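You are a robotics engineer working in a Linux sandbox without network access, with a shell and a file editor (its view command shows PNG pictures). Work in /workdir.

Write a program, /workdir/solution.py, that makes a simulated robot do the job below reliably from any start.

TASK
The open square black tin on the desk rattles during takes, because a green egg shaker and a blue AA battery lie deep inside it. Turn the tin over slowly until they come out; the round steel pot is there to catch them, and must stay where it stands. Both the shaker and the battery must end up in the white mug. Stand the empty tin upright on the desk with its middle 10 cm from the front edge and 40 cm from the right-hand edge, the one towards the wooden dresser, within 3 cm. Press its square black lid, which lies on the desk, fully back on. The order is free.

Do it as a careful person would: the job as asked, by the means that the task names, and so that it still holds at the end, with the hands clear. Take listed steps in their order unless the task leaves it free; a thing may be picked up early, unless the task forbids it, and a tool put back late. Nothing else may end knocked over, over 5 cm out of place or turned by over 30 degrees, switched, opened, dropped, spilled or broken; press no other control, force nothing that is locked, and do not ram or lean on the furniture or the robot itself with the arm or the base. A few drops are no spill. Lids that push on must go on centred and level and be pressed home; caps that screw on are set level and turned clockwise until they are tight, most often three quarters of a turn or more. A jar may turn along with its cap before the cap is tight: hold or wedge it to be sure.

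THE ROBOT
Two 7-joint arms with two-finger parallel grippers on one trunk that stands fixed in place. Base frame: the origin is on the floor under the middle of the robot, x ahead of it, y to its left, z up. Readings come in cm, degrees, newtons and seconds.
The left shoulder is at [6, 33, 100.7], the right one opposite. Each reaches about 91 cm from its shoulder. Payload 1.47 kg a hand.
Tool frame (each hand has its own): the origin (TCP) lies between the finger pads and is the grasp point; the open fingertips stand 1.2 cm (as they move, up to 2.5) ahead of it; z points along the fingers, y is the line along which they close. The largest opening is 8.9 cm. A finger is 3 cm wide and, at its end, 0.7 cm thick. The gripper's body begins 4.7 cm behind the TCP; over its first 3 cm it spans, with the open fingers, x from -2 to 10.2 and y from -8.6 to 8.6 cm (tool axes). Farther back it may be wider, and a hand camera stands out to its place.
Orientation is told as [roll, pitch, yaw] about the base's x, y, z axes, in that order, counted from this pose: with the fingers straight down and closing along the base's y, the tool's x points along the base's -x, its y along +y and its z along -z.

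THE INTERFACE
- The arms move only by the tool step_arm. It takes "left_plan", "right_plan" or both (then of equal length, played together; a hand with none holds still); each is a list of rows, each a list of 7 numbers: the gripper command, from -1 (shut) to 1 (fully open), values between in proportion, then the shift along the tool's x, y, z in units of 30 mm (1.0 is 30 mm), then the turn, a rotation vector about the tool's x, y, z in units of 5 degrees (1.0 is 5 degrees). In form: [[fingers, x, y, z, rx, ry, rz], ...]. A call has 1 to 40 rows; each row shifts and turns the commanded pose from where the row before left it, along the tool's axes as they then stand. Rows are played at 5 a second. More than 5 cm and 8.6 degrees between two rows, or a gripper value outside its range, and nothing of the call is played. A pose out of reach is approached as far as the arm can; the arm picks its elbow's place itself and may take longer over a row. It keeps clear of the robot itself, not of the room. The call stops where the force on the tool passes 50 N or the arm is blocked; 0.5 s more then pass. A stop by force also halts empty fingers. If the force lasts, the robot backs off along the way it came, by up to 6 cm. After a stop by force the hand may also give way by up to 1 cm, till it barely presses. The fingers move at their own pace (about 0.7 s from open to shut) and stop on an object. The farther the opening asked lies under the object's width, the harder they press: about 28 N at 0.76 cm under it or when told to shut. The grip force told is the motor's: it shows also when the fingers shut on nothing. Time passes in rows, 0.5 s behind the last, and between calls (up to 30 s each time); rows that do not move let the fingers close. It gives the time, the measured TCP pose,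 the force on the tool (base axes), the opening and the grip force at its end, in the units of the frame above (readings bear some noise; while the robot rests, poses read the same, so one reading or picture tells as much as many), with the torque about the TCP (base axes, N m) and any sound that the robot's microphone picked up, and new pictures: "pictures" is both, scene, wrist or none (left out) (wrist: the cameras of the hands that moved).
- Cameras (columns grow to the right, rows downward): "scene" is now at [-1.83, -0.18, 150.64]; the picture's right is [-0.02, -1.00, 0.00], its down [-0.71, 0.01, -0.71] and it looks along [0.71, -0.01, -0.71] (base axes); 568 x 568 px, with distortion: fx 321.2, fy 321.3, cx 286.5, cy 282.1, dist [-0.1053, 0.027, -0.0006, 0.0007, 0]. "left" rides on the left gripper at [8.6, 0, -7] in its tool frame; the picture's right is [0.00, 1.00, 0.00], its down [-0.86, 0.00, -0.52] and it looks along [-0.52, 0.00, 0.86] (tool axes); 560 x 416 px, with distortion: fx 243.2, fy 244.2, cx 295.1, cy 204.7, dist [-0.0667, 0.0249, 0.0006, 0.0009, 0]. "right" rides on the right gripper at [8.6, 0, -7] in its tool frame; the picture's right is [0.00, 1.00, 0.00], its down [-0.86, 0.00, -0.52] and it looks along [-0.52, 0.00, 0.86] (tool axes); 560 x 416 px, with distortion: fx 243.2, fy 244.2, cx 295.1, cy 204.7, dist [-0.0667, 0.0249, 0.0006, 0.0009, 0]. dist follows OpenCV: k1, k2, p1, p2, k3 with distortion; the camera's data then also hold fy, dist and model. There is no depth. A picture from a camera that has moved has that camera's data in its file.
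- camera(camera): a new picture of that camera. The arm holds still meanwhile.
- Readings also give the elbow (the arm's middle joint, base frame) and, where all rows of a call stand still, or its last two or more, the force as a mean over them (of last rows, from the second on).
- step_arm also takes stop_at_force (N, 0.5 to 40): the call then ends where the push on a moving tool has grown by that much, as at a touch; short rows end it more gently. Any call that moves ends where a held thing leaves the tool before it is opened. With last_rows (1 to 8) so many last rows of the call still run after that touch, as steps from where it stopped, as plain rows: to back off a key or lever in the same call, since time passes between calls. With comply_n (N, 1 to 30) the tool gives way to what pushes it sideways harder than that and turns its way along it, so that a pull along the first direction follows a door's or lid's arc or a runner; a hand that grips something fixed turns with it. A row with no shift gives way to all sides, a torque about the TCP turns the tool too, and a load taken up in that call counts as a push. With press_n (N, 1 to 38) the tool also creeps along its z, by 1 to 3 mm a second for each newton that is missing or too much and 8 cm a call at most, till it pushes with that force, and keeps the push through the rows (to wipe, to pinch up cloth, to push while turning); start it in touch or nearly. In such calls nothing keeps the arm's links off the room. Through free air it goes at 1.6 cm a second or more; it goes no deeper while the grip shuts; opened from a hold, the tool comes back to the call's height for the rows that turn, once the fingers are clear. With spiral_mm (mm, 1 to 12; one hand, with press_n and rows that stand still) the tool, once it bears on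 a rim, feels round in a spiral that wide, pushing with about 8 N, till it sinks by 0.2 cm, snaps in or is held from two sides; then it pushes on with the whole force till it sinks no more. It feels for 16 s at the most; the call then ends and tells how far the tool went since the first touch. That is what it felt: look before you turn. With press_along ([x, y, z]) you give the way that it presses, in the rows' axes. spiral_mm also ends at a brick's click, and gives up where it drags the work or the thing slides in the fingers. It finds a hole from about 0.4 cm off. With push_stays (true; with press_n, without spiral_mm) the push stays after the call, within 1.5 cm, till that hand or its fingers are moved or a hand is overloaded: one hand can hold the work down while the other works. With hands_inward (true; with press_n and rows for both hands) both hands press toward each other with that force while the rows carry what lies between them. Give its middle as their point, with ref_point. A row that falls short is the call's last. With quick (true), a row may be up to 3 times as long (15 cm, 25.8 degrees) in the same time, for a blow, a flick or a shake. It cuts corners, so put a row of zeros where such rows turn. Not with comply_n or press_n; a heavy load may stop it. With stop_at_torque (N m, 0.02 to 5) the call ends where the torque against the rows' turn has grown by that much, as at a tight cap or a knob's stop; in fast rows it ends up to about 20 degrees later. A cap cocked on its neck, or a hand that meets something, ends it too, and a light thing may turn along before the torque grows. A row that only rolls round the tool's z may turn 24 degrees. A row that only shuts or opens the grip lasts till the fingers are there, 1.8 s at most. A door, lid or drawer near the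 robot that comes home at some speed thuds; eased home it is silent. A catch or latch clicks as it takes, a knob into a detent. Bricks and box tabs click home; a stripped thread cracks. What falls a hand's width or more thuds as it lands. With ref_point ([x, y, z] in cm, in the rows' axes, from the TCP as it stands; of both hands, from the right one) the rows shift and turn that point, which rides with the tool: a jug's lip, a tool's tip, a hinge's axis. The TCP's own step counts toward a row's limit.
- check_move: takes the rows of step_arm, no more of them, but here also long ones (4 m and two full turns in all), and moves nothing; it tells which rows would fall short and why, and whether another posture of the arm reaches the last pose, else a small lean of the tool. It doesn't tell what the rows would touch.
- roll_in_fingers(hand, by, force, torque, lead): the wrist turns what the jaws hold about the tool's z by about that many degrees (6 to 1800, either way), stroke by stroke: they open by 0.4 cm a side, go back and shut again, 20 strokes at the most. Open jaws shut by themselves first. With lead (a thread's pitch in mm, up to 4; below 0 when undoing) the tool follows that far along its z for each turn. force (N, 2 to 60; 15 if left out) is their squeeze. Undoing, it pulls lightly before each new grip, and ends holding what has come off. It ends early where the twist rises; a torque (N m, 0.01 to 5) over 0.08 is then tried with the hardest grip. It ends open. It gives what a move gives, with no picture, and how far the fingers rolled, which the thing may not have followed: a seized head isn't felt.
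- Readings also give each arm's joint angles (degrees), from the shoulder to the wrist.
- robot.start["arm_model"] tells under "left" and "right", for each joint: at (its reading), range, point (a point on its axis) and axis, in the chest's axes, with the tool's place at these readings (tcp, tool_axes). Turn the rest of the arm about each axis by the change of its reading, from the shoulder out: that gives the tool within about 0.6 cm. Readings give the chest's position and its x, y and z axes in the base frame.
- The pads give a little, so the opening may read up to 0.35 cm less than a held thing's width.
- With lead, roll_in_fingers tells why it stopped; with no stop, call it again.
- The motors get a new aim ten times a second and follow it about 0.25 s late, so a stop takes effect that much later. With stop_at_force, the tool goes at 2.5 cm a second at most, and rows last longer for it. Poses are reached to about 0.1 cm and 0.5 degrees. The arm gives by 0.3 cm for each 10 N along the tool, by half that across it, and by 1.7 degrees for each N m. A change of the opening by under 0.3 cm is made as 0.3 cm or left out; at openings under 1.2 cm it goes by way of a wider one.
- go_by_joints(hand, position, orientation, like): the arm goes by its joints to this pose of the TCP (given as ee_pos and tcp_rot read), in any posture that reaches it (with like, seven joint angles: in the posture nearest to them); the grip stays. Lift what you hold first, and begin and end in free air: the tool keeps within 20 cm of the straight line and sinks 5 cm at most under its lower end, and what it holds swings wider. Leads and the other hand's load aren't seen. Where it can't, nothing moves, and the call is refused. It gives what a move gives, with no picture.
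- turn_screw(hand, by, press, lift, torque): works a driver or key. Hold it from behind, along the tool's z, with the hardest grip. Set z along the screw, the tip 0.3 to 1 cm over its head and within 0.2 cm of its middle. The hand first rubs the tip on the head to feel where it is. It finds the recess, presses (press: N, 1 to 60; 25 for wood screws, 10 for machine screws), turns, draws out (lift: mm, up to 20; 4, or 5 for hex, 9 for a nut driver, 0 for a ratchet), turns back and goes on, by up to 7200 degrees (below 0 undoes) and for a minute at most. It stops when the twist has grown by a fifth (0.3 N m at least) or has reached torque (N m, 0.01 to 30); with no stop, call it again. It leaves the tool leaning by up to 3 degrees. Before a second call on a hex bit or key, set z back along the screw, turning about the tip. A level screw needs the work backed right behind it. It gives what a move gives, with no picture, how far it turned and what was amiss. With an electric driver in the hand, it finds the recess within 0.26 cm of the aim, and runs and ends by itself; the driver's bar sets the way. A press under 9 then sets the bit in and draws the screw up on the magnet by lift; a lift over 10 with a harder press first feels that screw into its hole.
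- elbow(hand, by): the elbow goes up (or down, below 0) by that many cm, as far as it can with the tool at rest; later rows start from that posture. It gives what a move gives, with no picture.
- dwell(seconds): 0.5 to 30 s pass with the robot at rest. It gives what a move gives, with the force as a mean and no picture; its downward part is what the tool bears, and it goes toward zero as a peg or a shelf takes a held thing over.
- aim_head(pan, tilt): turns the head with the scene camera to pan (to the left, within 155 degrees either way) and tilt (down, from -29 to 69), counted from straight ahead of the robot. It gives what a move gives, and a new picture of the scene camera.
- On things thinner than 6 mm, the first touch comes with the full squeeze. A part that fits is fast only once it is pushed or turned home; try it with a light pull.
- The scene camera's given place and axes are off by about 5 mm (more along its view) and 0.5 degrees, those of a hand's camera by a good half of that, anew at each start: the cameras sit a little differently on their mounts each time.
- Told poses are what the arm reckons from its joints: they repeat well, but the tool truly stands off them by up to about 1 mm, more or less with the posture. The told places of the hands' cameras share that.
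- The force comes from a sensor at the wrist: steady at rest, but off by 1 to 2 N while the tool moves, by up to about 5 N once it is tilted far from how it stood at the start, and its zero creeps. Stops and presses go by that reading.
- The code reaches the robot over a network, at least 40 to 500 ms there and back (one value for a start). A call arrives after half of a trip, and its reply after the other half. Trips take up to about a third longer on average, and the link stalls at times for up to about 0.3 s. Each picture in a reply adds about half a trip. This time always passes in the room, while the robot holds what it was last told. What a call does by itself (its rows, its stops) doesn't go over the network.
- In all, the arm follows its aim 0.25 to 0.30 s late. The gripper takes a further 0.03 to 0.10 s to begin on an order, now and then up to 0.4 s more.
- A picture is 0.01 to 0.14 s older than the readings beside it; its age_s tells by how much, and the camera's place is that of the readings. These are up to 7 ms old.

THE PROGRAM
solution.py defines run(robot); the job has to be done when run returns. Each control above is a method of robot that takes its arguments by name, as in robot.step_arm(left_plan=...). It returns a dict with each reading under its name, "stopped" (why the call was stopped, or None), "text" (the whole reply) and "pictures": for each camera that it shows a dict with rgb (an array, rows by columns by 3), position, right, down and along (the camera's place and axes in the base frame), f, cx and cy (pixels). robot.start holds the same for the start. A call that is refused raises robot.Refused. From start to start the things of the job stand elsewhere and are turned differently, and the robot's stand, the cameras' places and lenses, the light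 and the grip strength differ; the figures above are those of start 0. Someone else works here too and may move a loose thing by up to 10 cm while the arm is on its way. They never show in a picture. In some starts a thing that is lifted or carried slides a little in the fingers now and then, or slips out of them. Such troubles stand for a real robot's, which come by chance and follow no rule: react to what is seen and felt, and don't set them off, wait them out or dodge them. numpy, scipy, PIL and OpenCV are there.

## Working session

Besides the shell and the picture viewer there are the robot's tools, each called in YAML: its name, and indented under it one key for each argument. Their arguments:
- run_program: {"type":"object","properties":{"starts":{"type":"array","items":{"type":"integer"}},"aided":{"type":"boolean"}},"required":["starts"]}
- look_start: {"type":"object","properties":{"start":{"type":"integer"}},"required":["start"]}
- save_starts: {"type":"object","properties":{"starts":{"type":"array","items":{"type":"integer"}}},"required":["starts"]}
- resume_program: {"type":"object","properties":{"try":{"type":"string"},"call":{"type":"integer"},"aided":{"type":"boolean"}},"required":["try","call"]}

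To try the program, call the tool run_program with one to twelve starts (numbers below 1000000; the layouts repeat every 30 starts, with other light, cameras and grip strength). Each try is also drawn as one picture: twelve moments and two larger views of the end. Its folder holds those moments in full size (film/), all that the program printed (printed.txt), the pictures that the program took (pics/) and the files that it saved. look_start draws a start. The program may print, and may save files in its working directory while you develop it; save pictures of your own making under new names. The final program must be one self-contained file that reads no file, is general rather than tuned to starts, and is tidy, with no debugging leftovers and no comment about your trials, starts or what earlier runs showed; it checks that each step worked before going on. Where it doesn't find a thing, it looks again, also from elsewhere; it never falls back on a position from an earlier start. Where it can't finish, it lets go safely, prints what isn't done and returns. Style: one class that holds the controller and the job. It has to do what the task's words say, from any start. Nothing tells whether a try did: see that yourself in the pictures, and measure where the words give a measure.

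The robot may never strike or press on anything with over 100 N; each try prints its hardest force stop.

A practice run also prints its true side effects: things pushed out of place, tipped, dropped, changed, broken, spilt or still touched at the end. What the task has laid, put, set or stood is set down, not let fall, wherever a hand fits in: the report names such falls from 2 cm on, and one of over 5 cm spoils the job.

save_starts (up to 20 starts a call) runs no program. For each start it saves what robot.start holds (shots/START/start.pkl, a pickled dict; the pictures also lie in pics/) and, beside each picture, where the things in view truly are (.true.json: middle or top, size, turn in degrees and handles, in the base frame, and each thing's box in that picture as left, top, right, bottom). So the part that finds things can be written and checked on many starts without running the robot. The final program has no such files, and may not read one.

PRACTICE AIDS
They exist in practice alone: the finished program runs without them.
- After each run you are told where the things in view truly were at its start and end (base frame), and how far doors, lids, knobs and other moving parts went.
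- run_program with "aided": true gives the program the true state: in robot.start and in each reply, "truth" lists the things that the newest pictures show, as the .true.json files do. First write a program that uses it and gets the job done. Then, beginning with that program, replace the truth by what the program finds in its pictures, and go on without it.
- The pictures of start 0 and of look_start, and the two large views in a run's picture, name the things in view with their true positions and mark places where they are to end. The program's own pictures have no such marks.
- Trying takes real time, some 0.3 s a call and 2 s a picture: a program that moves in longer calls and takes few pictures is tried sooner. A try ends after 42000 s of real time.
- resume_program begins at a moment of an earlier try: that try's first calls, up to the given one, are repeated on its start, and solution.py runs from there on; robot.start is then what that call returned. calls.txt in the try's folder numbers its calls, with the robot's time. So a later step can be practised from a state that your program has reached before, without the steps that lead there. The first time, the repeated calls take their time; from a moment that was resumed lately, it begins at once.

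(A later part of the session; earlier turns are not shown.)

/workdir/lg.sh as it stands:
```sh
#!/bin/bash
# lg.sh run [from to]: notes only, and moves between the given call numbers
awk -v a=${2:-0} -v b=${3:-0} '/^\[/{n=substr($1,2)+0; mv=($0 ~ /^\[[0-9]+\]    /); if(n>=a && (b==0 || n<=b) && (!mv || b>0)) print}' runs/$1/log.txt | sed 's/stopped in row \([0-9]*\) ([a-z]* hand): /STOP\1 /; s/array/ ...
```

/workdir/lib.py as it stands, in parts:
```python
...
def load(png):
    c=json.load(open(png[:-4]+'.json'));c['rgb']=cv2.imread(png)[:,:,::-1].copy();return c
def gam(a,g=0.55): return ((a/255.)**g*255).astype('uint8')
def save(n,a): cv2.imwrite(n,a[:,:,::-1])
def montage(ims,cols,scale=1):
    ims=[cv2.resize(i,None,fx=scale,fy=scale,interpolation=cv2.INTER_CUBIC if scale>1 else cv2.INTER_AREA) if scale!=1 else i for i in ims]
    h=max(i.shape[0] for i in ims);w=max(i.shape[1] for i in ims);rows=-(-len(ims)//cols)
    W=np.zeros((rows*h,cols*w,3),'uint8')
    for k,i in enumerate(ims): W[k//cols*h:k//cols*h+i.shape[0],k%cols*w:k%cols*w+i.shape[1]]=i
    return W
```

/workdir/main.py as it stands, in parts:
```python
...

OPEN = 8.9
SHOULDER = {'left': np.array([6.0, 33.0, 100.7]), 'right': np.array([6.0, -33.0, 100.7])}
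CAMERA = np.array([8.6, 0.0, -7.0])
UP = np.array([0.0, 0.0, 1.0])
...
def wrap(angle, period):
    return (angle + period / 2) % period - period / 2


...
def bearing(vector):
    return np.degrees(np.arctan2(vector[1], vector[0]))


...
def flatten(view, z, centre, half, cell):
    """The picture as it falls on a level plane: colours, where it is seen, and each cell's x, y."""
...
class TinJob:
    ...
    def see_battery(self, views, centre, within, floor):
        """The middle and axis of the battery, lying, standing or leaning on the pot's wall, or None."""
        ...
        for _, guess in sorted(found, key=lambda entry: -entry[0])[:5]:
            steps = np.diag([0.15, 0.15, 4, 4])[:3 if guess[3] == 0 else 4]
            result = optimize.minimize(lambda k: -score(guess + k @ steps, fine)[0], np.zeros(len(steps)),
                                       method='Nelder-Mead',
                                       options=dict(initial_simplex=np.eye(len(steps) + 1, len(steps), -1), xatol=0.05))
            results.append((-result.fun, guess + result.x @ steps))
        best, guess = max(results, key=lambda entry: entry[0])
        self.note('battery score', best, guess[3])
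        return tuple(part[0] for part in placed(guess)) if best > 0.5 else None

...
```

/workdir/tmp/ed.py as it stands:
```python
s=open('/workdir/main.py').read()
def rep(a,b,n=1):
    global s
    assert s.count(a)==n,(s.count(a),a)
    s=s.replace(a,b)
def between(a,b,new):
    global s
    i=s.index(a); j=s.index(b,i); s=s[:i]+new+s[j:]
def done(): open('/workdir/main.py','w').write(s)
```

```bash
cd /workdir && W=200 ./lg.sh 019_start6 184 200; echo; W=200 ./lg.sh 019_start14 140 152; echo; W=200 ./lg.sh 019_start16 118 180
```

```text
[184] see tin 0.78 err [ 0.03 -0.04 1. ]
[184] lid held lid (([-0.36, -0. , 1.38]), 12, 0) [-6.4 -0.1 0. ]
[184] in hand 0.51 [-0.02 -0.03]
[185] step r [70.68 -8.69 91.6 ] [ -4. 16. 179.] g 8.17 F [-0.1 0.5 0.4] q [ 58 48 -54 81 44 55 -1] el [ 22 -15 118] 
[186] step r [70.62 -8.69 89.49] [ -5. 16. 179.] g 8.17 F [0.1 0.1 0.5] q [ 58 48 -53 83 45 52 -2] el [ 22 -15 118] STOP25 the force on the tool changed by as much as was asked; the commanded pose now
[186] lid touch -0.08
[187] step r [71.5 -7.84 89.63] [ -4. 16. 179.] g 8.17 F [-0.2 -0.3 -0.1] q [ 56 50 -52 78 45 54 -1] el [ 23 -15 117] 
[188] step r [71.73 -7.6 89.07] [ 0. 12. 180.] g 8.17 F [ 0.3 -0.2 0.1] q [ 53 55 -52 69 41 63 3] el [ 25 -15 115] 
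[189] step r [71.51 -7.77 88.8 ] [ -0. 12. 180.] g 8.17 F [0.6 0.1 0. ] q [ 53 54 -52 70 41 62 3] el [ 25 -15 115] 
[189] lid level -0.78 [0.6, 0.1, 0.0]
[190] step r [71.37 -7.97 88.74] [ -0. 12. 180.] g 8.17 F [0.4 0.9 0.8] q [ 53 54 -52 71 41 62 3] el [ 25 -15 115] 
[191] step r [71.3 -8. 88.2] [ 0. 12. -180.] g 8.17 F [ 0.2 -0.9 7.6] q [ 54 54 -52 72 41 61 3] el [ 24 -15 115] 
[191] TROUBLE the lid did not meet the tin
[192] step l [ 45.99 39.97 104.07] [ -0. 0. -180.] g 8.89 F [ 0. 0.7 -0.2] q [-10 -14 0 120 0 74 -10] el [ 4 33 130] 
[193] step l [ 45.99 39.97 104.07] [ -0. 0. -180.] g 8.89 F [ 0. 0.7 -0.3] q [-10 -14 0 120 0 74 -10] el [ 4 33 130] 
[194] step l [ 45.96 39.99 103.97] [ -0. 0. -180.] g 8.89 F [ 0. 0.8 -0.4] q [-10 -14 0 120 0 74 -10] el [ 4 33 130] 
[195] step r [ 72.86 -24.04 91.29] [ 0. 12. -179.] g 8.17 F [-0.1 -0.2 0.1] q [ 44 47 -54 80 41 61 -14] el [ 26 -20 119] 
[196] step r [ 73.05 -24.05 91.75] [ -0. 12. -179.] g 8.17 F [-0.1 0. 0.2] q [ 43 47 -53 79 41 61 -14] el [ 26 -20 118] 
[197] step r [ 73.07 -24.04 79.97] [ -0. 12. -179.] g 8.17 F [ 0.1 -0.6 0.1] q [ 42 55 -47 84 48 49 -18] el [ 28 -19 115] 
[198] step r [ 73.12 -24.05 78.28] [ 0. 12. -179.] g 8.17 F [ 0.2 -0.9 1. ] q [ 41 56 -45 84 48 47 -19] el [ 28 -19 114] STOP8 the force on the tool changed by as much as was asked; the commanded pose
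[199] step r [ 73.12 -24.05 78.27] [ 0. 12. -179.] g 8.89 F [-0.1 -0.7 0.9] q [ 41 56 -45 84 48 47 -19] el [ 28 -19 114] 
[200] step r [ 73.08 -24.15 93.83] [ 0. 12. -179.] g 8.89 F [ 0.5 -0.2 -0.4] q [ 43 45 -53 77 38 63 -13] el [ 26 -20 119] 

[140] see tin 0.78 err [0.05 0.09 0.11]
[140] lid held lid (([-0.34, 0.07, 1.35]), 9, 0) [-6.6 -0.3 0. ]
[140] in hand 0.44 [-0.03 0.03]
[141] step r [70.58 -3.5 91.57] [ -5. 16. 179.] g 8.15 F [ 0.4 -0.5 -0.6] q [ 55 48 -46 74 37 55 7] el [ 23 -15 118] 
[142] step r [70.49 -3.61 89.55] [ -4. 16. 179.] g 8.15 F [ 0.5 -0.3 0.4] q [ 55 49 -45 76 37 53 7] el [ 23 -15 117] STOP25 the force on the tool changed by as much as was asked; the commanded pose no
[142] lid touch -0.01
[143] step r [71.42 -2.73 89.69] [ -4. 16. 179.] g 8.15 F [ 0.2 -1.1 -0.5] q [ 54 51 -44 72 37 54 8] el [ 24 -15 116] 
[144] step r [71.59 -2.56 89.06] [ 0. 12. -180.] g 8.15 F [ 0.2 -0.3 -0.4] q [ 50 56 -44 60 34 64 12] el [ 26 -15 114] 
[145] step r [71.51 -2.72 88.75] [ 0. 12. -180.] g 8.15 F [ 0.5 0.4 -0.5] q [ 49 56 -44 60 34 64 12] el [ 26 -15 114] 
[145] lid level -0.82 [0.5, 0.4, -0.5]
[146] step r [71.26 -2.97 88.72] [ 0. 12. -180.] g 8.15 F [ 0.4 0. -0.3] q [ 50 55 -44 63 34 63 11] el [ 26 -15 114] 
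[147] step r [71.3 -2.94 88.2 ] [ 0. 12. -180.] g 8.15 F [0.5 0. 7.5] q [ 50 55 -44 63 34 62 11] el [ 26 -15 114] 
[147] TROUBLE the lid did not meet the tin
[148] step l [ 46.08 40.06 104.07] [ -0. 0. 180.] g 8.83 F [0. 0.1 0.1] q [-16 -14 6 119 1 75 -11] el [ 4 32 130] 
[149] step l [ 46.08 40.06 104.07] [ -0. 0. 180.] g 8.83 F [0. 0. 0.2] q [-16 -14 6 119 1 75 -11] el [ 4 32 130] 
[150] step l [ 45.95 39.91 103.96] [ -0. 0. 180.] g 8.83 F [ 0.1 -0.2 0.3] q [-16 -14 6 120 1 74 -11] el [ 4 32 130] 
[151] step r [ 72.96 -19.04 91.17] [ -0. 12. 180.] g 8.15 F [ 0.8 -0.4 -0.2] q [ 43 45 -46 77 34 59 -5] el [ 26 -20 119] 
[152] step r [ 73.06 -19.05 91.84] [ -0. 12. 180.] g 8.15 F [ 0.5 -0.2 -0.9] q [ 42 45 -46 76 33 61 -4] el [ 26 -20 119] 

[118] see tin 0.74 err [-0.05 -0.05 0.36]
[119] step r [ 67.23 -17.14 89.51] [ 0. 12. -180.] g 8.89 F [ 0.1 -0.4 -0.2] q [ 57 39 -52 94 35 52 -6] el [ 21 -18 121] 
[120] step r [ 67.21 -17.15 85.96] [ 0. 12. -180.] g 8.89 F [ 0.3 -0.6 -0.3] q [ 55 41 -50 96 37 48 -7] el [ 22 -17 120] 
[121] step r [ 67.21 -17.15 86.05] [ -0. 12. -180.] g 7.37 F [-0.4 -0.2 2.5] q [ 55 41 -49 96 37 48 -8] el [ 22 -17 121] 
[122] step r [ 67.22 -17.18 86.73] [ 0. 12. -180.] g 7.37 F [-0.2 -0.6 -2.6] q [ 56 41 -51 96 38 49 -8] el [ 21 -17 121] 
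[123] step r [ 66.22 -12.66 86.99] [ -0. 12. 180.] g 7.37 F [ 0.2 -1.7 2.3] q [ 60 42 -51 95 36 49 -2] el [ 20 -16 120] 
[124] step r [ 66.22 -12.68 86.99] [ -0. 12. 180.] g 7.37 F [ 0.6 -1.2 3.4] q [ 60 42 -51 95 36 49 -2] el [ 20 -16 120] 
[125] step r [ 66.27 -12.7 86.98] [ -0. 12. -180.] g 7.37 F [ 0.5 -0.4 6. ] q [ 60 42 -51 95 37 49 -2] el [ 20 -16 120] 
[126] step r [ 66.31 -12.74 86.99] [ -0. 12. -180.] g 7.37 F [-3.4 -1.1 9.3] q [ 60 42 -51 95 36 49 -2] el [ 20 -16 120] 
[127] step r [ 66.32 -12.72 87.01] [ 0. 12. -180.] g 7.37 F [0.2 0.3 0.4] q [ 60 42 -50 94 36 50 -2] el [ 21 -16 120] STOP3 the force on the tool changed by as much as was asked; the commanded pose no
[127] tin down [0.07 0.03 1.01]
[128] step r [ 66.31 -12.94 86.97] [ 0. 12. -180.] g 8.89 F [ 0.1 -0.4 -0.2] q [ 60 42 -51 95 36 49 -2] el [ 21 -16 120] 
[129] step r [ 66.3 -12.86 91.94] [ 0. 12. 180.] g 8.89 F [-0.2 -0.6 -0.2] q [ 61 38 -53 91 32 55 1] el [ 20 -17 122] 
[130] step r [ 62.17 -12.83 95.34] [ -0. 0. -180.] g 8.89 F [ 0.1 -0.4 0.1] q [ 58 35 -52 84 28 74 3] el [ 20 -19 123] 
[131] see tin 0.78 err [0.04 0.12 0.23]
[132] step r [ 68.2 -28.92 94.81] [ 0. 0. -180.] g 8.89 F [ 0.1 -0.6 -0.2] q [ 38 42 -52 75 32 78 -14] el [ 26 -23 120] 
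[133] see lid 0.68 err [0.07 0. 0.66]
[134] step r [ 67.04 -28.96 84.25] [ 0. 12. -179.] g 8.89 F [-0.1 -0.3 -0.1] q [ 46 39 -50 102 41 44 -22] el [ 24 -20 121] 
[135] see lid 0.65 err [0.06 0. 0.86]
[136] step r [ 68.04 -29.02 81.73] [ 0. 12. -179.] g 8.89 F [ 0. -0.9 -0.5] q [ 43 42 -46 101 44 42 -24] el [ 25 -20 120] 
[137] step r [ 68.06 -28.92 78.25] [ 0. 12. -179.] g 8.89 F [-0.1 -0.7 -0.2] q [ 41 46 -43 101 46 39 -26] el [ 26 -20 119] 
[138] step r [ 68.09 -29. 78.27] [ 0. 12. -179.] g 8.17 F [0.1 0.1 1.6] q [ 41 46 -43 101 46 39 -26] el [ 26 -20 119] 
[139] step r [ 68.11 -29.03 78.96] [ 0. 12. -179.] g 8.17 F [ 0.2 -0.7 -0.5] q [ 41 45 -43 100 45 40 -25] el [ 26 -20 119] 
[140] step r [ 60.49 -12.76 95.33] [ 0. 0. 180.] g 8.17 F [ 0.1 -0.5 -0.2] q [ 62 33 -55 89 28 72 4] el [ 18 -19 124] 
[141] see tin 0.78 err [0.05 0.11 0.38]
[141] lid held lid (([-0.4 , 0.04, 1.53]), 10, 0) [-6.3 0.1 -1. ]
[141] in hand 0.49 [0.4 0.16]
[142] step r [ 65.44 -13.49 91.59] [ -5. 16. 179.] g 8.17 F [ 0.5 -0.7 -0.1] q [ 63 32 -53 102 35 45 -4] el [ 18 -19 124] 
[143] step r [ 65.28 -13.57 89.74] [ -4. 16. 180.] g 8.17 F [-0.3 -0.8 0.3] q [ 63 34 -52 103 38 43 -6] el [ 18 -18 123] STOP22 the force on the tool changed by as much as was asked; the commanded pos
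[143] lid touch 0.21
[144] step r [ 66.2 -12.59 89.83] [ -4. 16. 179.] g 8.17 F [-0.1 -0.6 -0.8] q [ 62 36 -52 100 38 44 -4] el [ 19 -17 123] 
[145] step r [ 66.42 -12.55 89.65] [ -1. 13. -180.] g 8.17 F [ 0.4 -1.1 -0.3] q [ 60 39 -51 94 35 51 -2] el [ 20 -17 121] STOP9 the force on the tool changed by as much as was asked; the commanded pos
[146] step r [ 66.29 -12.48 89.65] [ -0. 12. -179.] g 8.17 F [-0.4 -0.9 1.1] q [ 60 39 -52 94 34 52 -1] el [ 20 -17 121] STOP6 the force on the tool changed by as much as was asked; the commanded pose
[146] lid level 0.08 [-0.4, -0.9, 1.1]
[146] TROUBLE the lid did not go over the rim
[147] step l [ 46.04 39.97 103.99] [ 0. 0. -180.] g 8.89 F [ 0.2 -0.1 -0.3] q [-14 -14 4 120 1 74 -11] el [ 4 32 130] 
[148] step l [ 46.04 39.97 103.99] [ 0. 0. -180.] g 8.89 F [ 0.4 0. -0.4] q [-14 -14 4 120 1 74 -11] el [ 4 32 130] 
[149] step l [ 46.05 39.97 103.99] [ 0. 0. -180.] g 8.89 F [ 0. -0.3 -0.3] q [-14 -14 4 120 1 74 -11] el [ 4 32 130] 
[150] step r [ 68.05 -29.07 91.81] [ -0. 12. -179.] g 8.17 F [-0.1 -0.7 -0.6] q [ 46 34 -53 96 34 53 -17] el [ 22 -22 123] 
[151] step r [ 68.02 -29.14 79.91] [ -0. 12. -179.] g 8.17 F [-0.1 -0.7 -0.3] q [ 41 44 -43 101 44 40 -24] el [ 26 -21 119] 
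[152] step r [ 68.05 -29.04 78.81] [ -0. 12. -179.] g 8.17 F [-0.1 -0.9 -0.1] q [ 40 44 -42 101 44 39 -24] el [ 26 -21 119] STOP6 the force on the tool changed by as much as was asked; the commanded p
[153] step r [ 68.06 -29.05 78.83] [ -0. 12. -179.] g 8.89 F [-0.1 -0.9 0. ] q [ 40 44 -42 101 44 39 -24] el [ 26 -21 119] 
[154] step r [ 68.06 -29.07 93.79] [ -0. 12. -179.] g 8.89 F [ 0.1 -0.6 -0.2] q [ 46 32 -53 95 31 55 -16] el [ 22 -23 124] 
[155] step r [ 68.06 -29.08 93.78] [ -0. 12. -179.] g 8.89 F [ 0.2 -0.7 -0.2] q [ 46 32 -53 95 31 55 -16] el [ 22 -23 124] 
[156] step r [ 46.04 -20.78 103.98] [ -0. 0. -180.] g 8.89 F [ 0.2 -0.5 0. ] q [ 77 -20 -51 117 -16 77 31] el [ 8 -41 129] 
[157] step l [ 46.05 39.97 103.99] [ 0. 0. -180.] g 8.89 F [ 0. 0.1 -0.6] q [-14 -14 4 120 1 74 -11] el [ 4 32 130] 
[158] step r [ 62.46 -12.83 95.21] [ -0. -0. -180.] g 8.89 F [ 0.2 -0.4 -0.3] q [ 58 37 -53 83 30 75 2] el [ 20 -18 122] 
[159] see tin 0.75 err [-0.03 0.06 0.65]
[160] step r [ 67.98 -29.07 94.94] [ 0. 0. -180.] g 8.89 F [ 0.2 -0.9 -0.1] q [ 38 41 -52 76 32 78 -14] el [ 26 -23 121] 
[161] see lid 0.66 err [0.12 0.05 0.61]
[162] step r [ 68.09 -29.02 94.83] [ -0. -0. 180.] g 8.89 F [ 0.3 -0.7 -0.2] q [ 37 42 -52 76 32 78 -13] el [ 26 -23 120] 
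[163] see lid 0.67 err [0.08 0.07 0.54]
[164] step r [ 67.12 -29.11 84.23] [ 0. 12. -178.] g 8.89 F [ 0.2 -0.9 -0.2] q [ 45 39 -49 103 41 44 -23] el [ 23 -21 121] 
[165] see lid 0.66 err [0.04 0.04 0.56]
[166] step r [ 68.05 -29.06 81.75] [ 0. 12. -178.] g 8.89 F [ 0.1 -0.6 0.2] q [ 42 42 -46 101 43 42 -24] el [ 25 -21 120] 
[167] step r [ 68.09 -29.01 78.2 ] [ 0. 12. -178.] g 8.89 F [ 0.1 -0.5 -0.3] q [ 40 45 -42 101 46 38 -26] el [ 26 -21 118] 
[168] step r [ 68.08 -29.02 78.19] [ 0. 12. -178.] g 8.17 F [ 0.1 -0.5 -0.2] q [ 40 45 -42 101 46 38 -26] el [ 26 -21 118] 
[169] step r [ 68.05 -29.01 78.95] [ 0. 12. -178.] g 8.17 F [ 0.2 -0.6 -0.3] q [ 42 45 -44 100 46 40 -26] el [ 26 -20 119] 
[170] step r [ 60.43 -12.33 95.38] [ 0. -0. 180.] g 8.17 F [ 0.1 -0.7 -0.6] q [ 62 33 -54 89 27 73 4] el [ 18 -19 124] 
[171] see tin 0.77 err [-0.02 0.08 0.8 ]
[171] lid held lid (([-0.43, 0.07, 1.28]), 12, 0) [-6.4 0.1 -1. ]
[171] in hand 0.49 [-0.13 -0.05]
[172] step r [ 65.86 -13.22 91.47] [ -4. 16. 180.] g 8.17 F [-0.1 -0.8 -0.7] q [ 62 34 -53 100 36 46 -4] el [ 18 -18 123] 
[173] step r [ 65.76 -13.14 90.24] [ -4. 16. 180.] g 8.17 F [-0.2 -0.6 0. ] q [ 62 34 -52 101 37 44 -5] el [ 18 -18 123] STOP15 the force on the tool changed by as much as was asked; the commanded pos
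[173] lid touch 0.75
[174] step r [ 66.71 -12.22 90.33] [ -4. 16. 180.] g 8.17 F [-0.3 -1.1 -0.3] q [ 61 36 -51 97 37 46 -4] el [ 19 -18 122] 
[175] step r [ 66.86 -12.04 88.96] [ 0. 12. -179.] g 8.17 F [ 0. -0.8 -0.2] q [ 59 41 -50 92 34 52 -1] el [ 21 -17 121] 
[176] step r [ 66.72 -12.15 88.91] [ 0. 12. -179.] g 8.17 F [0.9 0.4 2.5] q [ 59 40 -50 92 34 52 -1] el [ 21 -17 121] 
[176] lid level -0.58 [0.9, 0.4, 2.5]
[176] TROUBLE the lid did not go over the rim
[177] step l [ 45.99 40.01 104.02] [ 0. 0. -180.] g 8.89 F [-0.1 0.1 0.2] q [-14 -14 4 120 1 74 -11] el [ 4 32 130] 
[178] step l [ 45.99 40.01 104.02] [ 0. 0. -180.] g 8.89 F [0.1 0.2 0.2] q [-14 -14 4 120 1 74 -11] el [ 4 32 130] 
[179] step l [ 45.99 40.01 104.02] [ 0. 0. -180.] g 8.89 F [ 0. 0. -0.1] q [-14 -14 4 120 1 74 -11] el [ 4 32 130] 
[180] step r [ 67.96 -29.16 91.57] [ -0. 12. -179.] g 8.17 F [-0.1 -0.8 -0.5] q [ 46 34 -52 97 34 53 -18] el [ 22 -22 123] 
```

```bash
cd /workdir && W=200 ./lg.sh 019_start15 30 62; cat tmp/v3.py; cat tmp/t5.py; cat tmp/v2.py
```

```text
[30] step r [63.08 -7.12 95.23] [ 0. 0. -180.] g 8.89 F [-0.2 0. 0. ] q [ 62 48 -62 73 41 82 3] el [ 21 -15 119] 
[31] see tin 0.72 err [0.01 0.01 0.9 ]
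[32] step r [ 53.99 -11.98 99.97] [ 0. 15. -180.] g 8.89 F [-0.4 -0.5 -0.3] q [111 30 -96 115 30 57 3] el [ 6 -18 126] 
[33] go_b r [ 53.94 -11.97 100.01] [ 0. 15. 180.] g 8.89 F [-0.5 -0.2 0. ] q [ 70 -1 -44 116 -9 51 31] el [ 11 -31 130] 
[34] step r [ 54.06 -12.05 100.03] [ 0. 15. 180.] g 8.89 F [ 0. -0.3 0. ] q [ 70 0 -44 116 -9 51 31] el [ 11 -31 130] 
[35] go_b r [ 53.96 -11.95 100. ] [ 0. 78. 180.] g 8.89 F [-0.4 -1. 0.5] q [ 13 -9 20 144 -128 42 148] el [ 6 -31 130] 
[36] step r [ 54.09 -12.03 99.98] [ 0. 78. -180.] g 8.89 F [-0.5 -1.1 0.6] q [ 13 -9 20 144 -129 42 149] el [ 6 -31 130] 
[37] step r [59.16 -7.04 85.02] [ -0. 78. -179.] g 8.89 F [-0.5 -0.9 0.3] q [ 14 27 23 132 -140 65 157] el [ 22 -27 125] 
[38] see tin 0.64 err [0.64 0.14 0. ]
[39] step r [59.14 -7.11 85.02] [ -0. 78. -179.] g 8.89 F [-0.4 -1.1 0.5] q [ 14 26 23 132 -140 65 157] el [ 22 -27 125] 
[40] step r [ 54.03 -12.05 100.01] [ -0. 78. 180.] g 8.89 F [-0.3 -0.5 0.1] q [ 10 -9 23 144 -129 42 149] el [ 6 -31 130] 
[41] go_b r [ 54.03 -11.99 100.02] [ 0. 15. -180.] g 8.89 F [-0.5 -0.1 -0.1] q [ 49 0 -23 116 -9 51 31] el [ 11 -31 130] 
[42] step r [ 54.02 -12. 100.04] [ -0. 15. 180.] g 8.89 F [-0.7 -0.3 -0.1] q [ 49 -1 -23 116 -8 51 31] el [ 10 -31 130] 
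[42] TROUBLE the tin is no longer where it was
[43] step l [ 59.7 38.81 103.88] [ 0. -0. -90.] g 8.89 F [-0.2 0. -0.2] q [ 16 13 -25 90 6 78 80] el [ 18 32 128] 
[44] step l [ 59.7 38.82 103.88] [ 0. -0. -90.] g 8.89 F [-0.3 0.2 -0.3] q [ 16 13 -25 90 6 78 80] el [ 18 32 128] 
[45] step l [ 46.02 40.03 104.01] [ 0. -0. 180.] g 8.89 F [-0.1 0.1 -0.3] q [ 16 -15 -23 119 -6 75 -5] el [ 4 36 130] 
[46] step r [ 53.96 -12.01 100.01] [ -0. 15. 180.] g 8.89 F [-0.6 -0.3 0. ] q [ 49 -1 -23 116 -9 51 31] el [ 10 -31 130] 
[47] step r [ 53.96 -12.01 100.01] [ -0. 15. 180.] g 8.89 F [-0.6 -0.3 0. ] q [ 49 -1 -23 116 -9 51 31] el [ 10 -31 130] 
[48] step r [ 46.07 -14.95 104.05] [ -0. -0. -180.] g 8.89 F [-0.2 -0.3 -0.5] q [ 48 -8 -22 113 -3 75 27] el [ 8 -34 130] 
[49] step l [59.62 14.76 94.7 ] [ -0. 0. 180.] g 8.89 F [ 0. 0.1 -0.4] q [ 27 20 -10 95 3 65 17] el [ 20 27 127] 
[50] see pot 0.85 err [0.02 0.04 0. ]
[51] step l [ 59.56 38.8 104.08] [ 0. 0. -90.] g 8.89 F [ 0. 0.1 -0.2] q [ 21 13 -32 90 7 78 79] el [ 17 32 128] 
[52] step r [62.98 -6.97 95.24] [ 0. -0. 180.] g 8.89 F [-0.3 -0.4 -0.6] q [ 39 34 -21 75 12 74 18] el [ 23 -22 122] 
[53] elbo r [62.97 -6.94 95.28] [ -0. 0. -180.] g 8.89 F [-0.6 0. -0.5] q [ 57 42 -50 74 32 78 8] el [ 21 -17 120] 
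[54] step r [63.08 -7.1 95.31] [ 0. 0. 180.] g 8.89 F [-0.7 -0.4 -0.2] q [ 56 42 -50 74 32 79 8] el [ 22 -17 120] 
[55] see tin 0.7 err [0.04 0. 1.41]
[56] step r [ 53.95 -11.95 99.9 ] [ 0. 15. -180.] g 8.89 F [-0.5 0.1 -0.1] q [120 7 -96 117 0 50 24] el [ 9 -28 130] 
[57] go_b r [ 54.01 -11.97 99.97] [ -0. 15. -180.] g 8.89 F [-0.6 -0.4 -0.2] q [ 90 -1 -64 116 -9 51 31] el [ 11 -31 130] 
[58] step r [ 54.02 -11.98 99.95] [ -0. 15. -180.] g 8.89 F [-0.6 -0.5 -0.2] q [ 90 -1 -64 116 -9 51 31] el [ 11 -31 130] 
[59] go_b r [ 54.01 -11.99 100. ] [ -1. 78. 179.] g 8.89 F [-0.5 -0.6 0.2] q [ 10 -9 23 144 -129 42 149] el [ 6 -31 130] 
[60] step r [ 54.03 -12. 100.01] [ 2. 78. -178.] g 8.89 F [-0.4 -0.9 0.1] q [ 10 -9 23 144 -129 41 148] el [ 6 -31 130] 
[61] step r [59.19 -7.12 85.02] [ -1. 78. 180.] g 8.89 F [-0.2 -0.7 0.3] q [ 14 27 23 132 -141 65 157] el [ 22 -27 125] 
[62] see tin 0.66 err [0.61 0.13 0. ]
import sys; sys.path.insert(0,'/workdir')
from lib import *
ims=[]
for spec in sys.argv[1:]:
  r,ns=spec.split(':'); ns=[int(n) for n in ns.split(',')]
  for d in pickle.load(open(f'runs/{r}/data.pkl','rb')):
    if d['n'] in ns:
      for v in d['views']:
        im=gam(v['rgb'],0.65).copy(); cv2.putText(im,f"{r} {d['tag']} {d['n']}",(5,20),0,0.6,(255,255,0),2); ims.append(im)
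save('tmp/a.png',montage(ims,min(len(ims),3 if len(ims)<10 else 4),1 if len(ims)<10 else .8))
import sys,time,pickle; sys.path.insert(0,'/workdir')
import numpy as np, main as M
np.set_printoptions(precision=2,suppress=True,linewidth=200)
class J(M.TinJob):
    def __init__(s): pass
    def note(s,t,*a): s.last=a
j=J()
for r in sys.argv[1:]:
  for d in pickle.load(open(f'runs/{r}/data.pkl','rb')):
    if d['tag'].startswith('item'):
        t=time.time(); T=d['truth'].get('aa cell'); b=j.see_battery(d['views'],d['at']['pot'],6,M.POT_FLOOR)
        print(r,d['tag'],np.array(j.last),b and (b[0]-T['centre'],b[1]),T['yaw'],T['tilt'],round(time.time()-t,1))
import sys; sys.path.insert(0,'/workdir')
from lib import *
ims=[]
for r in sys.argv[2:]:
  for d in pickle.load(open(f'runs/{r}/data.pkl','rb')):
    if any(d['tag'].startswith(t) for t in sys.argv[1].split(',')):
      for v in d['views']:
        im=gam(v['rgb'],0.65).copy(); cv2.putText(im,f"{r[-8:]} {d['tag']} {d['n']}",(5,20),0,0.6,(255,255,0),2); ims.append(im)
save('tmp/a.png',montage(ims,min(len(ims),3 if len(ims)<10 else 4),1 if len(ims)<10 else .8))
```

```bash
cd /workdir && python tmp/v3.py 019_start13:88 && grep -n -A3 "^191\b" runs/019_start6/calls.txt | cut -c1-400 | head; ls runs/019_start6
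```

```text
191:191 373.9 s step_arm
192-192 374.9 s step_arm
193-193 375.8 s step_arm
194-194 377.2 s step_arm
calls.txt
data.pkl
film
film.png
log.txt
pics
printed.txt
solution.py
```

View /workdir/tmp/a.png

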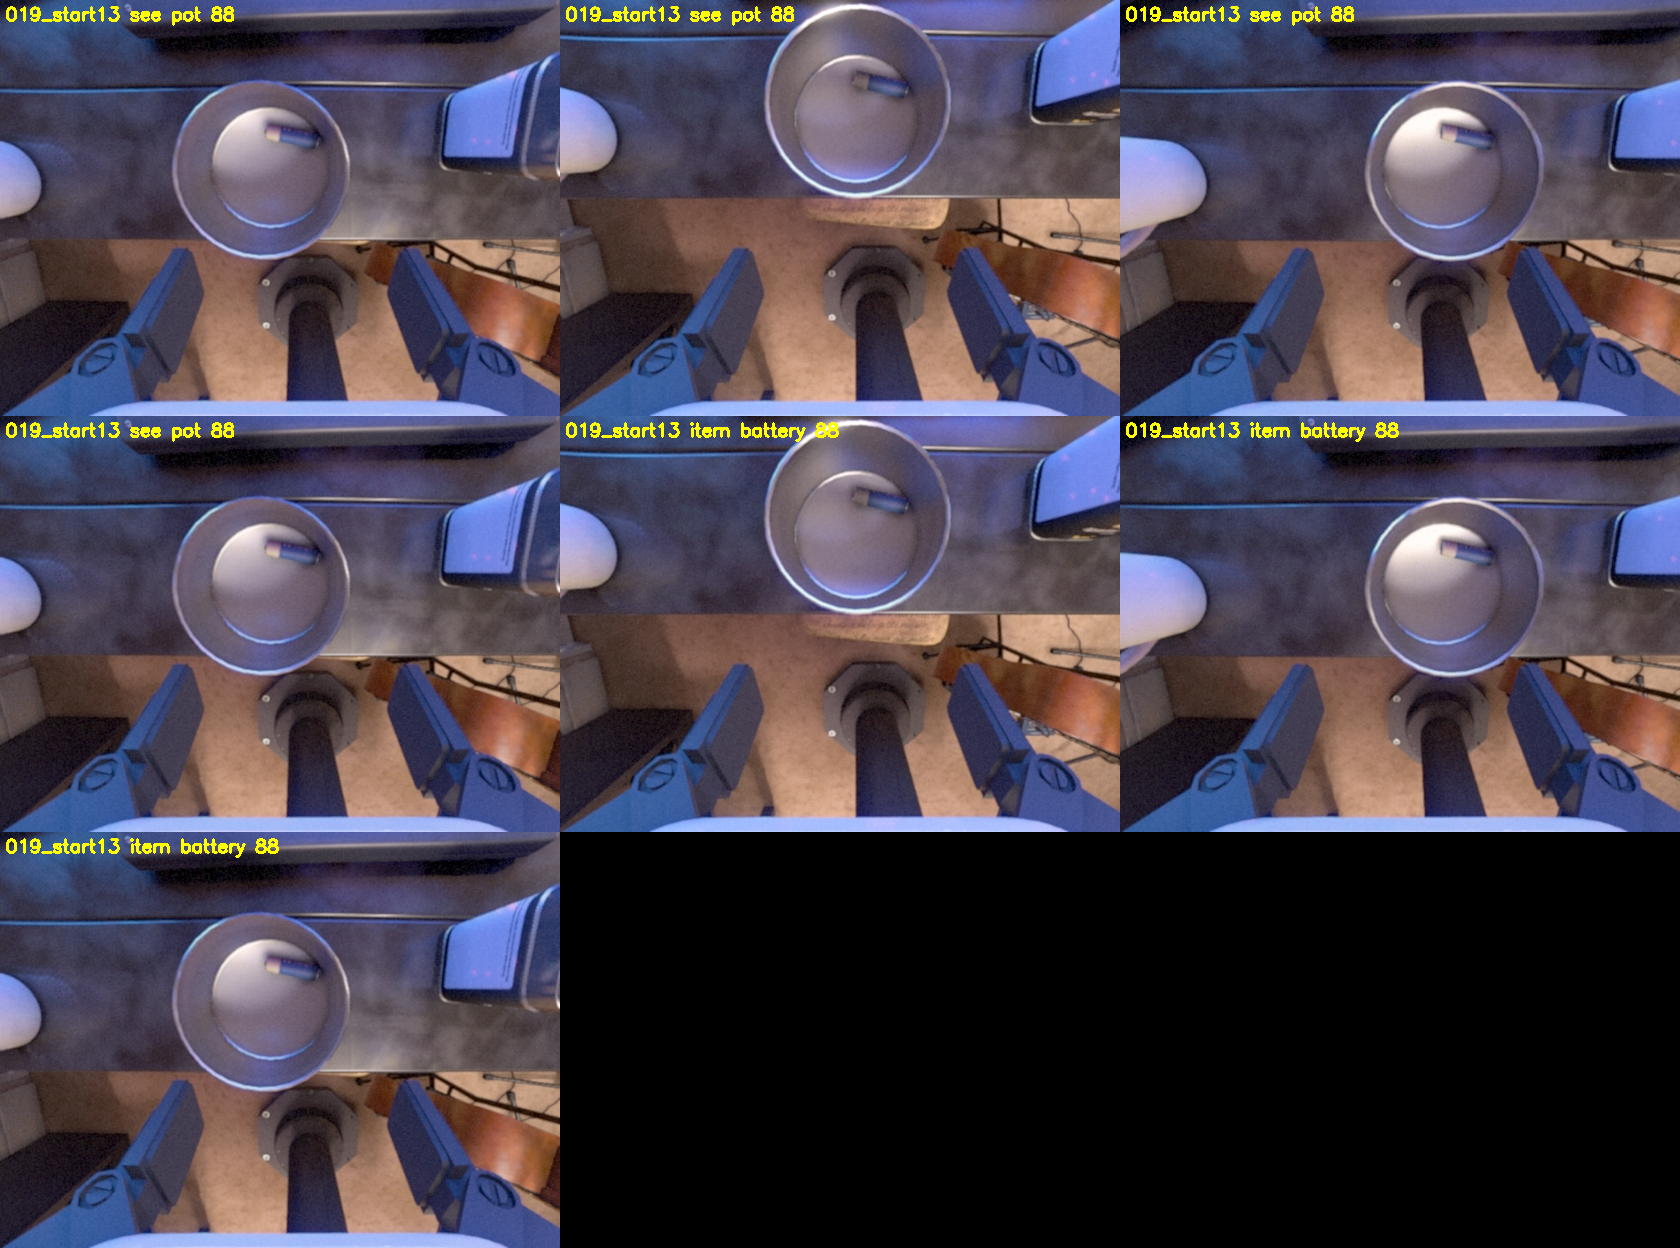

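```bash
cd /workdir && nproc && cat > tmp/t6.py <<'E'
import sys,time,pickle,glob; sys.path.insert(0,'/workdir')
import numpy as np, main as M
from multiprocessing import Pool
np.set_printoptions(precision=2,suppress=True,linewidth=200)
M.BATTERY_SURE=-1
class J(M.TinJob):
    def __init__(s): pass
    def note(s,t,*a): s.last=a
def one(r):
    j=J(); out=[]
    try: D=pickle.load(open(f'{r}/data.pkl','rb'))
    except Exception: return []
    E=[d for d in D if d['tag']=='see pot'][:3]
    if len(E)==3 and E[2]['n']<25:
        j.see_battery([d['views'][0] for d in E],E[2]['place'],6,M.POT_FLOOR); out.append(f"{r[5:]} EMPTY {np.array(j.last)}")
    for d in [d for d in D if d['tag']=='item battery'][:2]:
        T=d['truth'].get('aa cell'); b=j.see_battery(d['views'],d['at']['pot'],6,M.POT_FLOOR)
        out.append(f"{r[5:]} batt {np.array(j.last)} {b[0]-T['centre']} {M.wrap(M.bearing(b[1])-T['yaw'],180):.0f} z{T['centre'][2]}")
    return out
if __name__=='__main__':
    with Pool(4) as p:
        for o in p.map(one,sys.argv[1:]): print(*o,sep='\n') if o else 0
E
python - <<'E'
exec(open('tmp/ed.py').read())
rep("if best > 0.5 else None","if best > BATTERY_SURE else None")
rep("\nOPEN = 8.9\n","BATTERY_SURE = 0.5\n\nOPEN = 8.9\n")
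done()
E
time python tmp/t6.py runs/014* runs/017* runs/018* runs/019*
```

```text
2
014_start19 EMPTY [0.23 0.  ]
014_start19 batt [0.34 0.  ] [-0.73  0.73 -0.04] -6 z77.1
014_start3 EMPTY [0.26 0.  ]
014_start3 batt [0.64 0.  ] [-0.02  0.19 -0.04] -0 z77.1
014_start3 batt [0.63 0.  ] [-0.01  0.21 -0.04] -1 z77.1
014_start7 EMPTY [0.26 0.  ]
014_start7 batt [0.63 0.  ] [ 0.01  0.14 -0.04] -1 z77.1
014_start7 batt [0.7 0. ] [ 0.06  0.11 -0.04] 0 z77.1
017_start5 EMPTY [0.28 0.  ]
017_start6 EMPTY [0.24 0.  ]
017_start8 EMPTY [0.25 0.  ]
017_start8 batt [0.67 0.  ] [-0.1   0.05 -0.04] 1 z77.1
017_start8 batt [0.64 0.  ] [-0.15  0.06 -0.04] -1 z77.1
017_start9 EMPTY [0.24 0.  ]
017_start9 batt [0.7 0. ] [ 0.02 -0.   -0.04] -0 z77.1
018_start10 EMPTY [0.29 0.  ]
018_start10 batt [0.64 0.  ] [-0.13 -0.03 -0.04] 1 z77.1
018_start11 EMPTY [0.28 0.  ]
018_start11 batt [0.62 0.  ] [-0.26  0.24 -0.04] 0 z77.1
018_start12 EMPTY [0.28 0.  ]
018_start12 batt [ 0.55 91.01] [-0.08 -0.06 -0.04] 85 z78.9
018_start12 batt [ 0.54 89.64] [-0.11  0.04 -0.05] 71 z78.9
018_start5 EMPTY [0.29 0.  ]
018_start5 batt [0.68 0.  ] [-0.    0.08 -0.04] -1 z77.1
018_start5 batt [0.68 0.  ] [ 0.06  0.04 -0.04] 0 z77.1
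018_start6 EMPTY [0.24 0.  ]
018_start6 batt [0.63 0.  ] [-0.19 -0.04 -0.04] 1 z77.1
018_start6 batt [0.62 0.  ] [-0.15 -0.07 -0.04] -2 z77.1
019_start10 EMPTY [0.29 0.  ]
019_start10 batt [0.64 0.  ] [ 0.06 -0.13 -0.04] 0 z77.1
019_start13 EMPTY [0.24 0.  ]
019_start13 batt [0.47 0.  ] [ 0.13  0.29 -0.04] -5 z77.1
019_start13 batt [0.48 0.  ] [-0.04 -0.04 -0.04] -1 z77.1
019_start14 EMPTY [0.22 0.  ]
019_start14 batt [ 0.56 91.31] [-0.01  0.03 -0.03] -2 z78.9
019_start15 EMPTY [0.26 0.  ]
019_start15 batt [0.71 0.  ] [ 0.1   0.04 -0.04] 1 z77.1
019_start16 EMPTY [0.25 0.  ]
019_start16 batt [0.67 0.  ] [-0.   -0.07 -0.04] -1 z77.1
019_start6 EMPTY [0.24 0.  ]
019_start6 batt [0.67 0.  ] [-0.   -0.09 -0.04] 1 z77.1
real	0m18.820s
user	0m32.434s
sys	0m2.111s
```

```bash
cd /workdir && W=140 ./lg.sh 014_start19 | grep -vE "see (tin|lid)" | head -40; python - <<'E'
import sys; sys.path.insert(0,'/workdir')
from lib import *
ims=[]
for r in ['014_start19','019_start13','018_start12']:
  d=[d for d in pickle.load(open(f'runs/{r}/data.pkl','rb')) if d['tag']=='item battery'][0]
  import main as M
  for v in d['views']:
    im,seen,g=M.flatten(v,77.0,d['at']['pot'][:2],7,0.035)
    ims.append(gam(np.clip(im,0,255).astype(np.uint8)[::-1,::-1],0.7).copy())
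save('tmp/a.png',montage(ims,3,1))
E
```

```text
[6] see pot 0.81 err [-0.11 0.29 0. ]
[10] see pot 0.79 err [-0.25 -0.19 0. ]
[12] see pot 0.82 err [ 0.14 -0.31 0. ]
[14] see pot 0.84 err [0.39 0.08 0. ]
[14] calibrated left [-0.17 -0.3 0.33 0.1 -0.02 0.01 55.97 2.77] 0.51
[16] see mug 0.83 err [-0.23 0.19 0. ]
[25] calibrated right [ 0.04 0.13 0.12 -0.04 0.02 -0. 62.06 -12.01] 0.48
[27] desk err 0.3 0.25 0.17 0.23
[40] held tin (([-1.71, 0.01, 1.31]), 0, 0)
[42] held tin (([-1.67, 0.01, 1.25]), 59, 0)
[43] heard: thud
[46] held tin (([-1.75, 0.03, 1.29]), 135, 0)
[48] held tin (([-1.72, -0.01, 1.25]), 0, 0)
[60] item shaker (([ 0.15, -0.33, 0. ]), 123) true [ -3.4 -0.6 -139. ] 78.5 83 pot err [0.04 0.14]
[60] plan shaker [-3.28 -1.07 78.5 ] None
[60] roll shaker [-3.28 -1.07 78.5 ] [ 2.17 0.85 -0.12]
[64] touch [-0.04 0.04 0.08]
[74] item shaker (([ 0.07, -0.22, 0. ]), 110) true [ -2.1 0. -112. ] 78.5 83 pot err [0.02 0.13]
[74] plan shaker [-2.06 -0.36 78.5 ] None
[74] roll shaker [-2.06 -0.36 78.5 ] [2.3 0.41 0. ]
[78] touch [0.01 0. 0.08]
[88] item shaker (([-0.12, -0.39, 0. ]), 103) true [ 0.1 0.6 10. ] 78.5 83 pot err [0.03 0.11]
[88] plan shaker [-0.05 0.1 78.5 ] (([ 0., 0., 103.]), 0.8, 0)
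[93] short shaker [-0.07 0.03 0.09]
[95] lifted shaker 4.24
[98] see mug 0.82 err [-0.08 0.32 0. ]
[100] carry shaker (([-0.51, 0.04, 1.56]), 82, 0)
[101] release shaker 83.9 5.46
[104] MOVED mug [56.2, 25.4, 80.8] 103.0 -> [56.1, 25.4, 87.6] 103.0 0 seen 103
[106] MOVED cleaning tank [55.9, 2.7, 79.8] -89.0 -> [56.6, 0.7, 79.8] -78.0 0 seen 105
[106] MOVED mug [56.2, 25.3, 87.6] 103.0 -> [46.7, 2.8, 87.6] -180.0 20 seen 105
[108] MOVED cleaning tank [56.6, 0.7, 79.8] -78.0 -> [59.9, 1.5, 79.8] -89.0 0 seen 107
[108] MOVED mug [46.7, 2.9, 87.6] -180.0 -> [51.2, 5.4, 87.7] 180.0 20 seen 107
[110] MOVED mug [51.2, 5.4, 87.7] 180.0 -> [51.2, 0.2, 87.6] -180.0 20 seen 109
[112] MOVED mug [51.2, 0.2, 87.6] -180.0 -> [50.2, 2.9, 91.2] -180.0 0 seen 111
[113] see pot 0.5 err [0.26 0.03 0. ]
[114] MOVED mug [50.2, 2.9, 91.2] -180.0 -> [54.5, 1.5, 91.5] -180.0 0 seen 113
[115] see pot 0.56 err [0.08 0.08 0. ]
[116] MOVED mug [54.5, 1.5, 91.6] -180.0 -> [50.9, 1.6, 87.5] -180.0 20 seen 115
[118] MOVED cleaning tank [60.0, 1.5, 79.8] -88.0 -> [63.8, 2.7, 79.8] -98.0 0 seen 117
```

View /workdir/tmp/a.png

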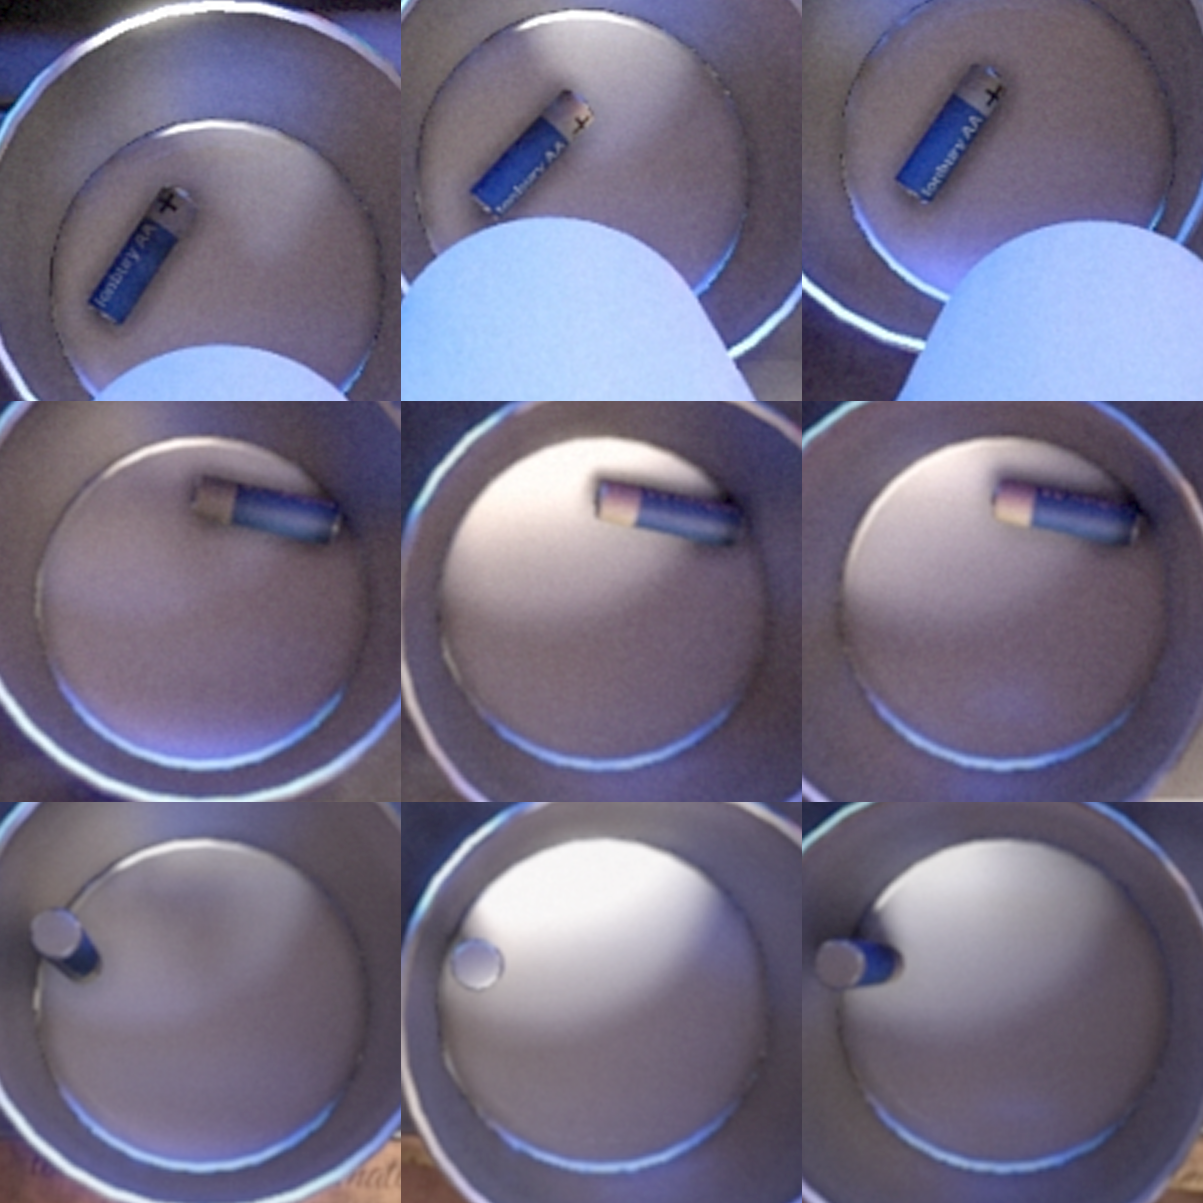

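```bash
cd /workdir && for r in runs/017* runs/018* runs/019*; do echo -n "${r:5} "; W=120 ./lg.sh ${r:5} | grep -E "held tin|carry" | sed 's/.*((\[//; s/\]).*//; s/ //g' | tr '\n' '|'; echo; done; for r in runs/017* runs/018* runs/019*; do W=120 ./lg.sh ${r:5} | grep -A1 -E "release|lid pushed" | grep "see mug" | cut -d' ' -f4- | tr '\n' ' ' ;  W=120 ./lg.sh ${r:5} | grep -B1 -E " press 25" | grep "see closed" | cut -d' ' -f3-; done
```

```text
017_start5 
017_start6 -1.65,-0.03,1.18|-1.79,0.04,1.12|-1.81,0.03,1.19|-1.59,0.06,1.18|
017_start8 -1.78,-0.01,1.13|-1.79,0.09,1.17|-1.95,0.1,1.18|-1.85,0.03,1.16|0.07,-0.05,1.58|0.63,0.01,2.22|
017_start9 -1.49,-0.09,1.13|-1.48,-0.03,1.12|-1.46,-0.03,1.13|-1.73,-0.03,1.17|-0.92,-0.01,1.87|-0.2,0.05,2.01|
018_start10 -1.65,-0.05,1.11|-1.54,-0.1,1.07|-1.59,0.02,1.1|-1.65,-0.03,1.14|-0.92,0.01,2.31|-0.16,0.07,2.32|
018_start11 -1.55,0.06,1.37|-1.98,-0.06,1.44|-1.5,-0.03,1.28|-1.43,-0.,1.24|0.61,-0.11,1.56|-0.44,-0.09,2.54|
018_start12 -1.71,-0.09,1.1|-1.61,-0.06,1.07|-1.51,0.07,1.08|-1.64,-0.1,1.11|0.12,0.1,2.1|-0.65,-0.03,2.03|
018_start5 -1.6,-0.03,1.08|-1.61,-0.1,1.03|-1.44,-0.02,1.09|-1.58,-0.04,1.11|-0.19,-0.04,1.69|-0.03,0.07,2.2|
018_start6 -1.66,0.05,1.24|-1.7,0.07,1.29|-1.87,0.01,1.31|-1.66,0.02,1.2|-0.,0.01,1.16|-0.46,-0.07,2.12|
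019_start10 -1.57,-0.09,1.21|-1.56,-0.12,1.09|-1.22,0.01,0.8|-1.7,-0.03,0.9|-0.44,-0.06,1.92|0.44,-0.07,2.34|
019_start13 -1.57,-0.01,1.34|-1.55,0.01,1.33|-1.54,-0.,1.36|-1.52,0.04,1.34|0.86,-0.06,2.26|
019_start14 -1.74,0.06,0.96|-1.8,-0.01,1.|-1.67,0.,1.01|-1.8,0.07,1.05|0.94,0.17,2.23|0.01,0.09,1.97|
019_start15 -1.72,0.08,1.11|-1.74,-0.14,1.15|-1.55,-0.09,1.08|-1.68,0.05,1.17|0.93,0.08,2.17|0.4,-0.07,2.44|
019_start16 -1.57,0.08,1.22|-1.73,0.11,1.25|-1.71,-0.04,1.25|-2.27,0.1,1.42|0.92,-0.02,2.22|-0.11,0.,2.4|
019_start6 -1.54,-0.02,1.18|-1.58,0.06,1.18|-1.66,0.01,1.17|-1.53,0.02,1.14|-0.5,-0.03,1.87|-0.03,0.04,2.33|
0.49 err [-0.02 0.17 0. ] 0.44 err [-0.17 0.22 0. ] closed tin 0.44 err [ 0.47 0.04 -0.75]
0.56 err [-0.18 -0.18 0. ] 0.56 err [-0.29 0.1 0. ] 0.54 err [-0.43 0.14 0. ] closed tin 0.4 err [ 0.48 0.01 -0.73]
0.54 err [-0.35 -0.17 0. ] 0.41 err [-0.54 -0.37 0. ] closed tin 0.39 err [ 0.53 0.05 -0. ]
0.55 err [ 0.07 -0.29 0. ] 0.47 err [-0.27 0.48 0. ] closed tin 0.43 err [0.02 0.05 0.27]
0.45 err [-0.31 -0.21 0. ] 0.47 err [-0.41 0.14 0. ] closed tin 0.41 err [ 0.47 0.02 -0.56]
```

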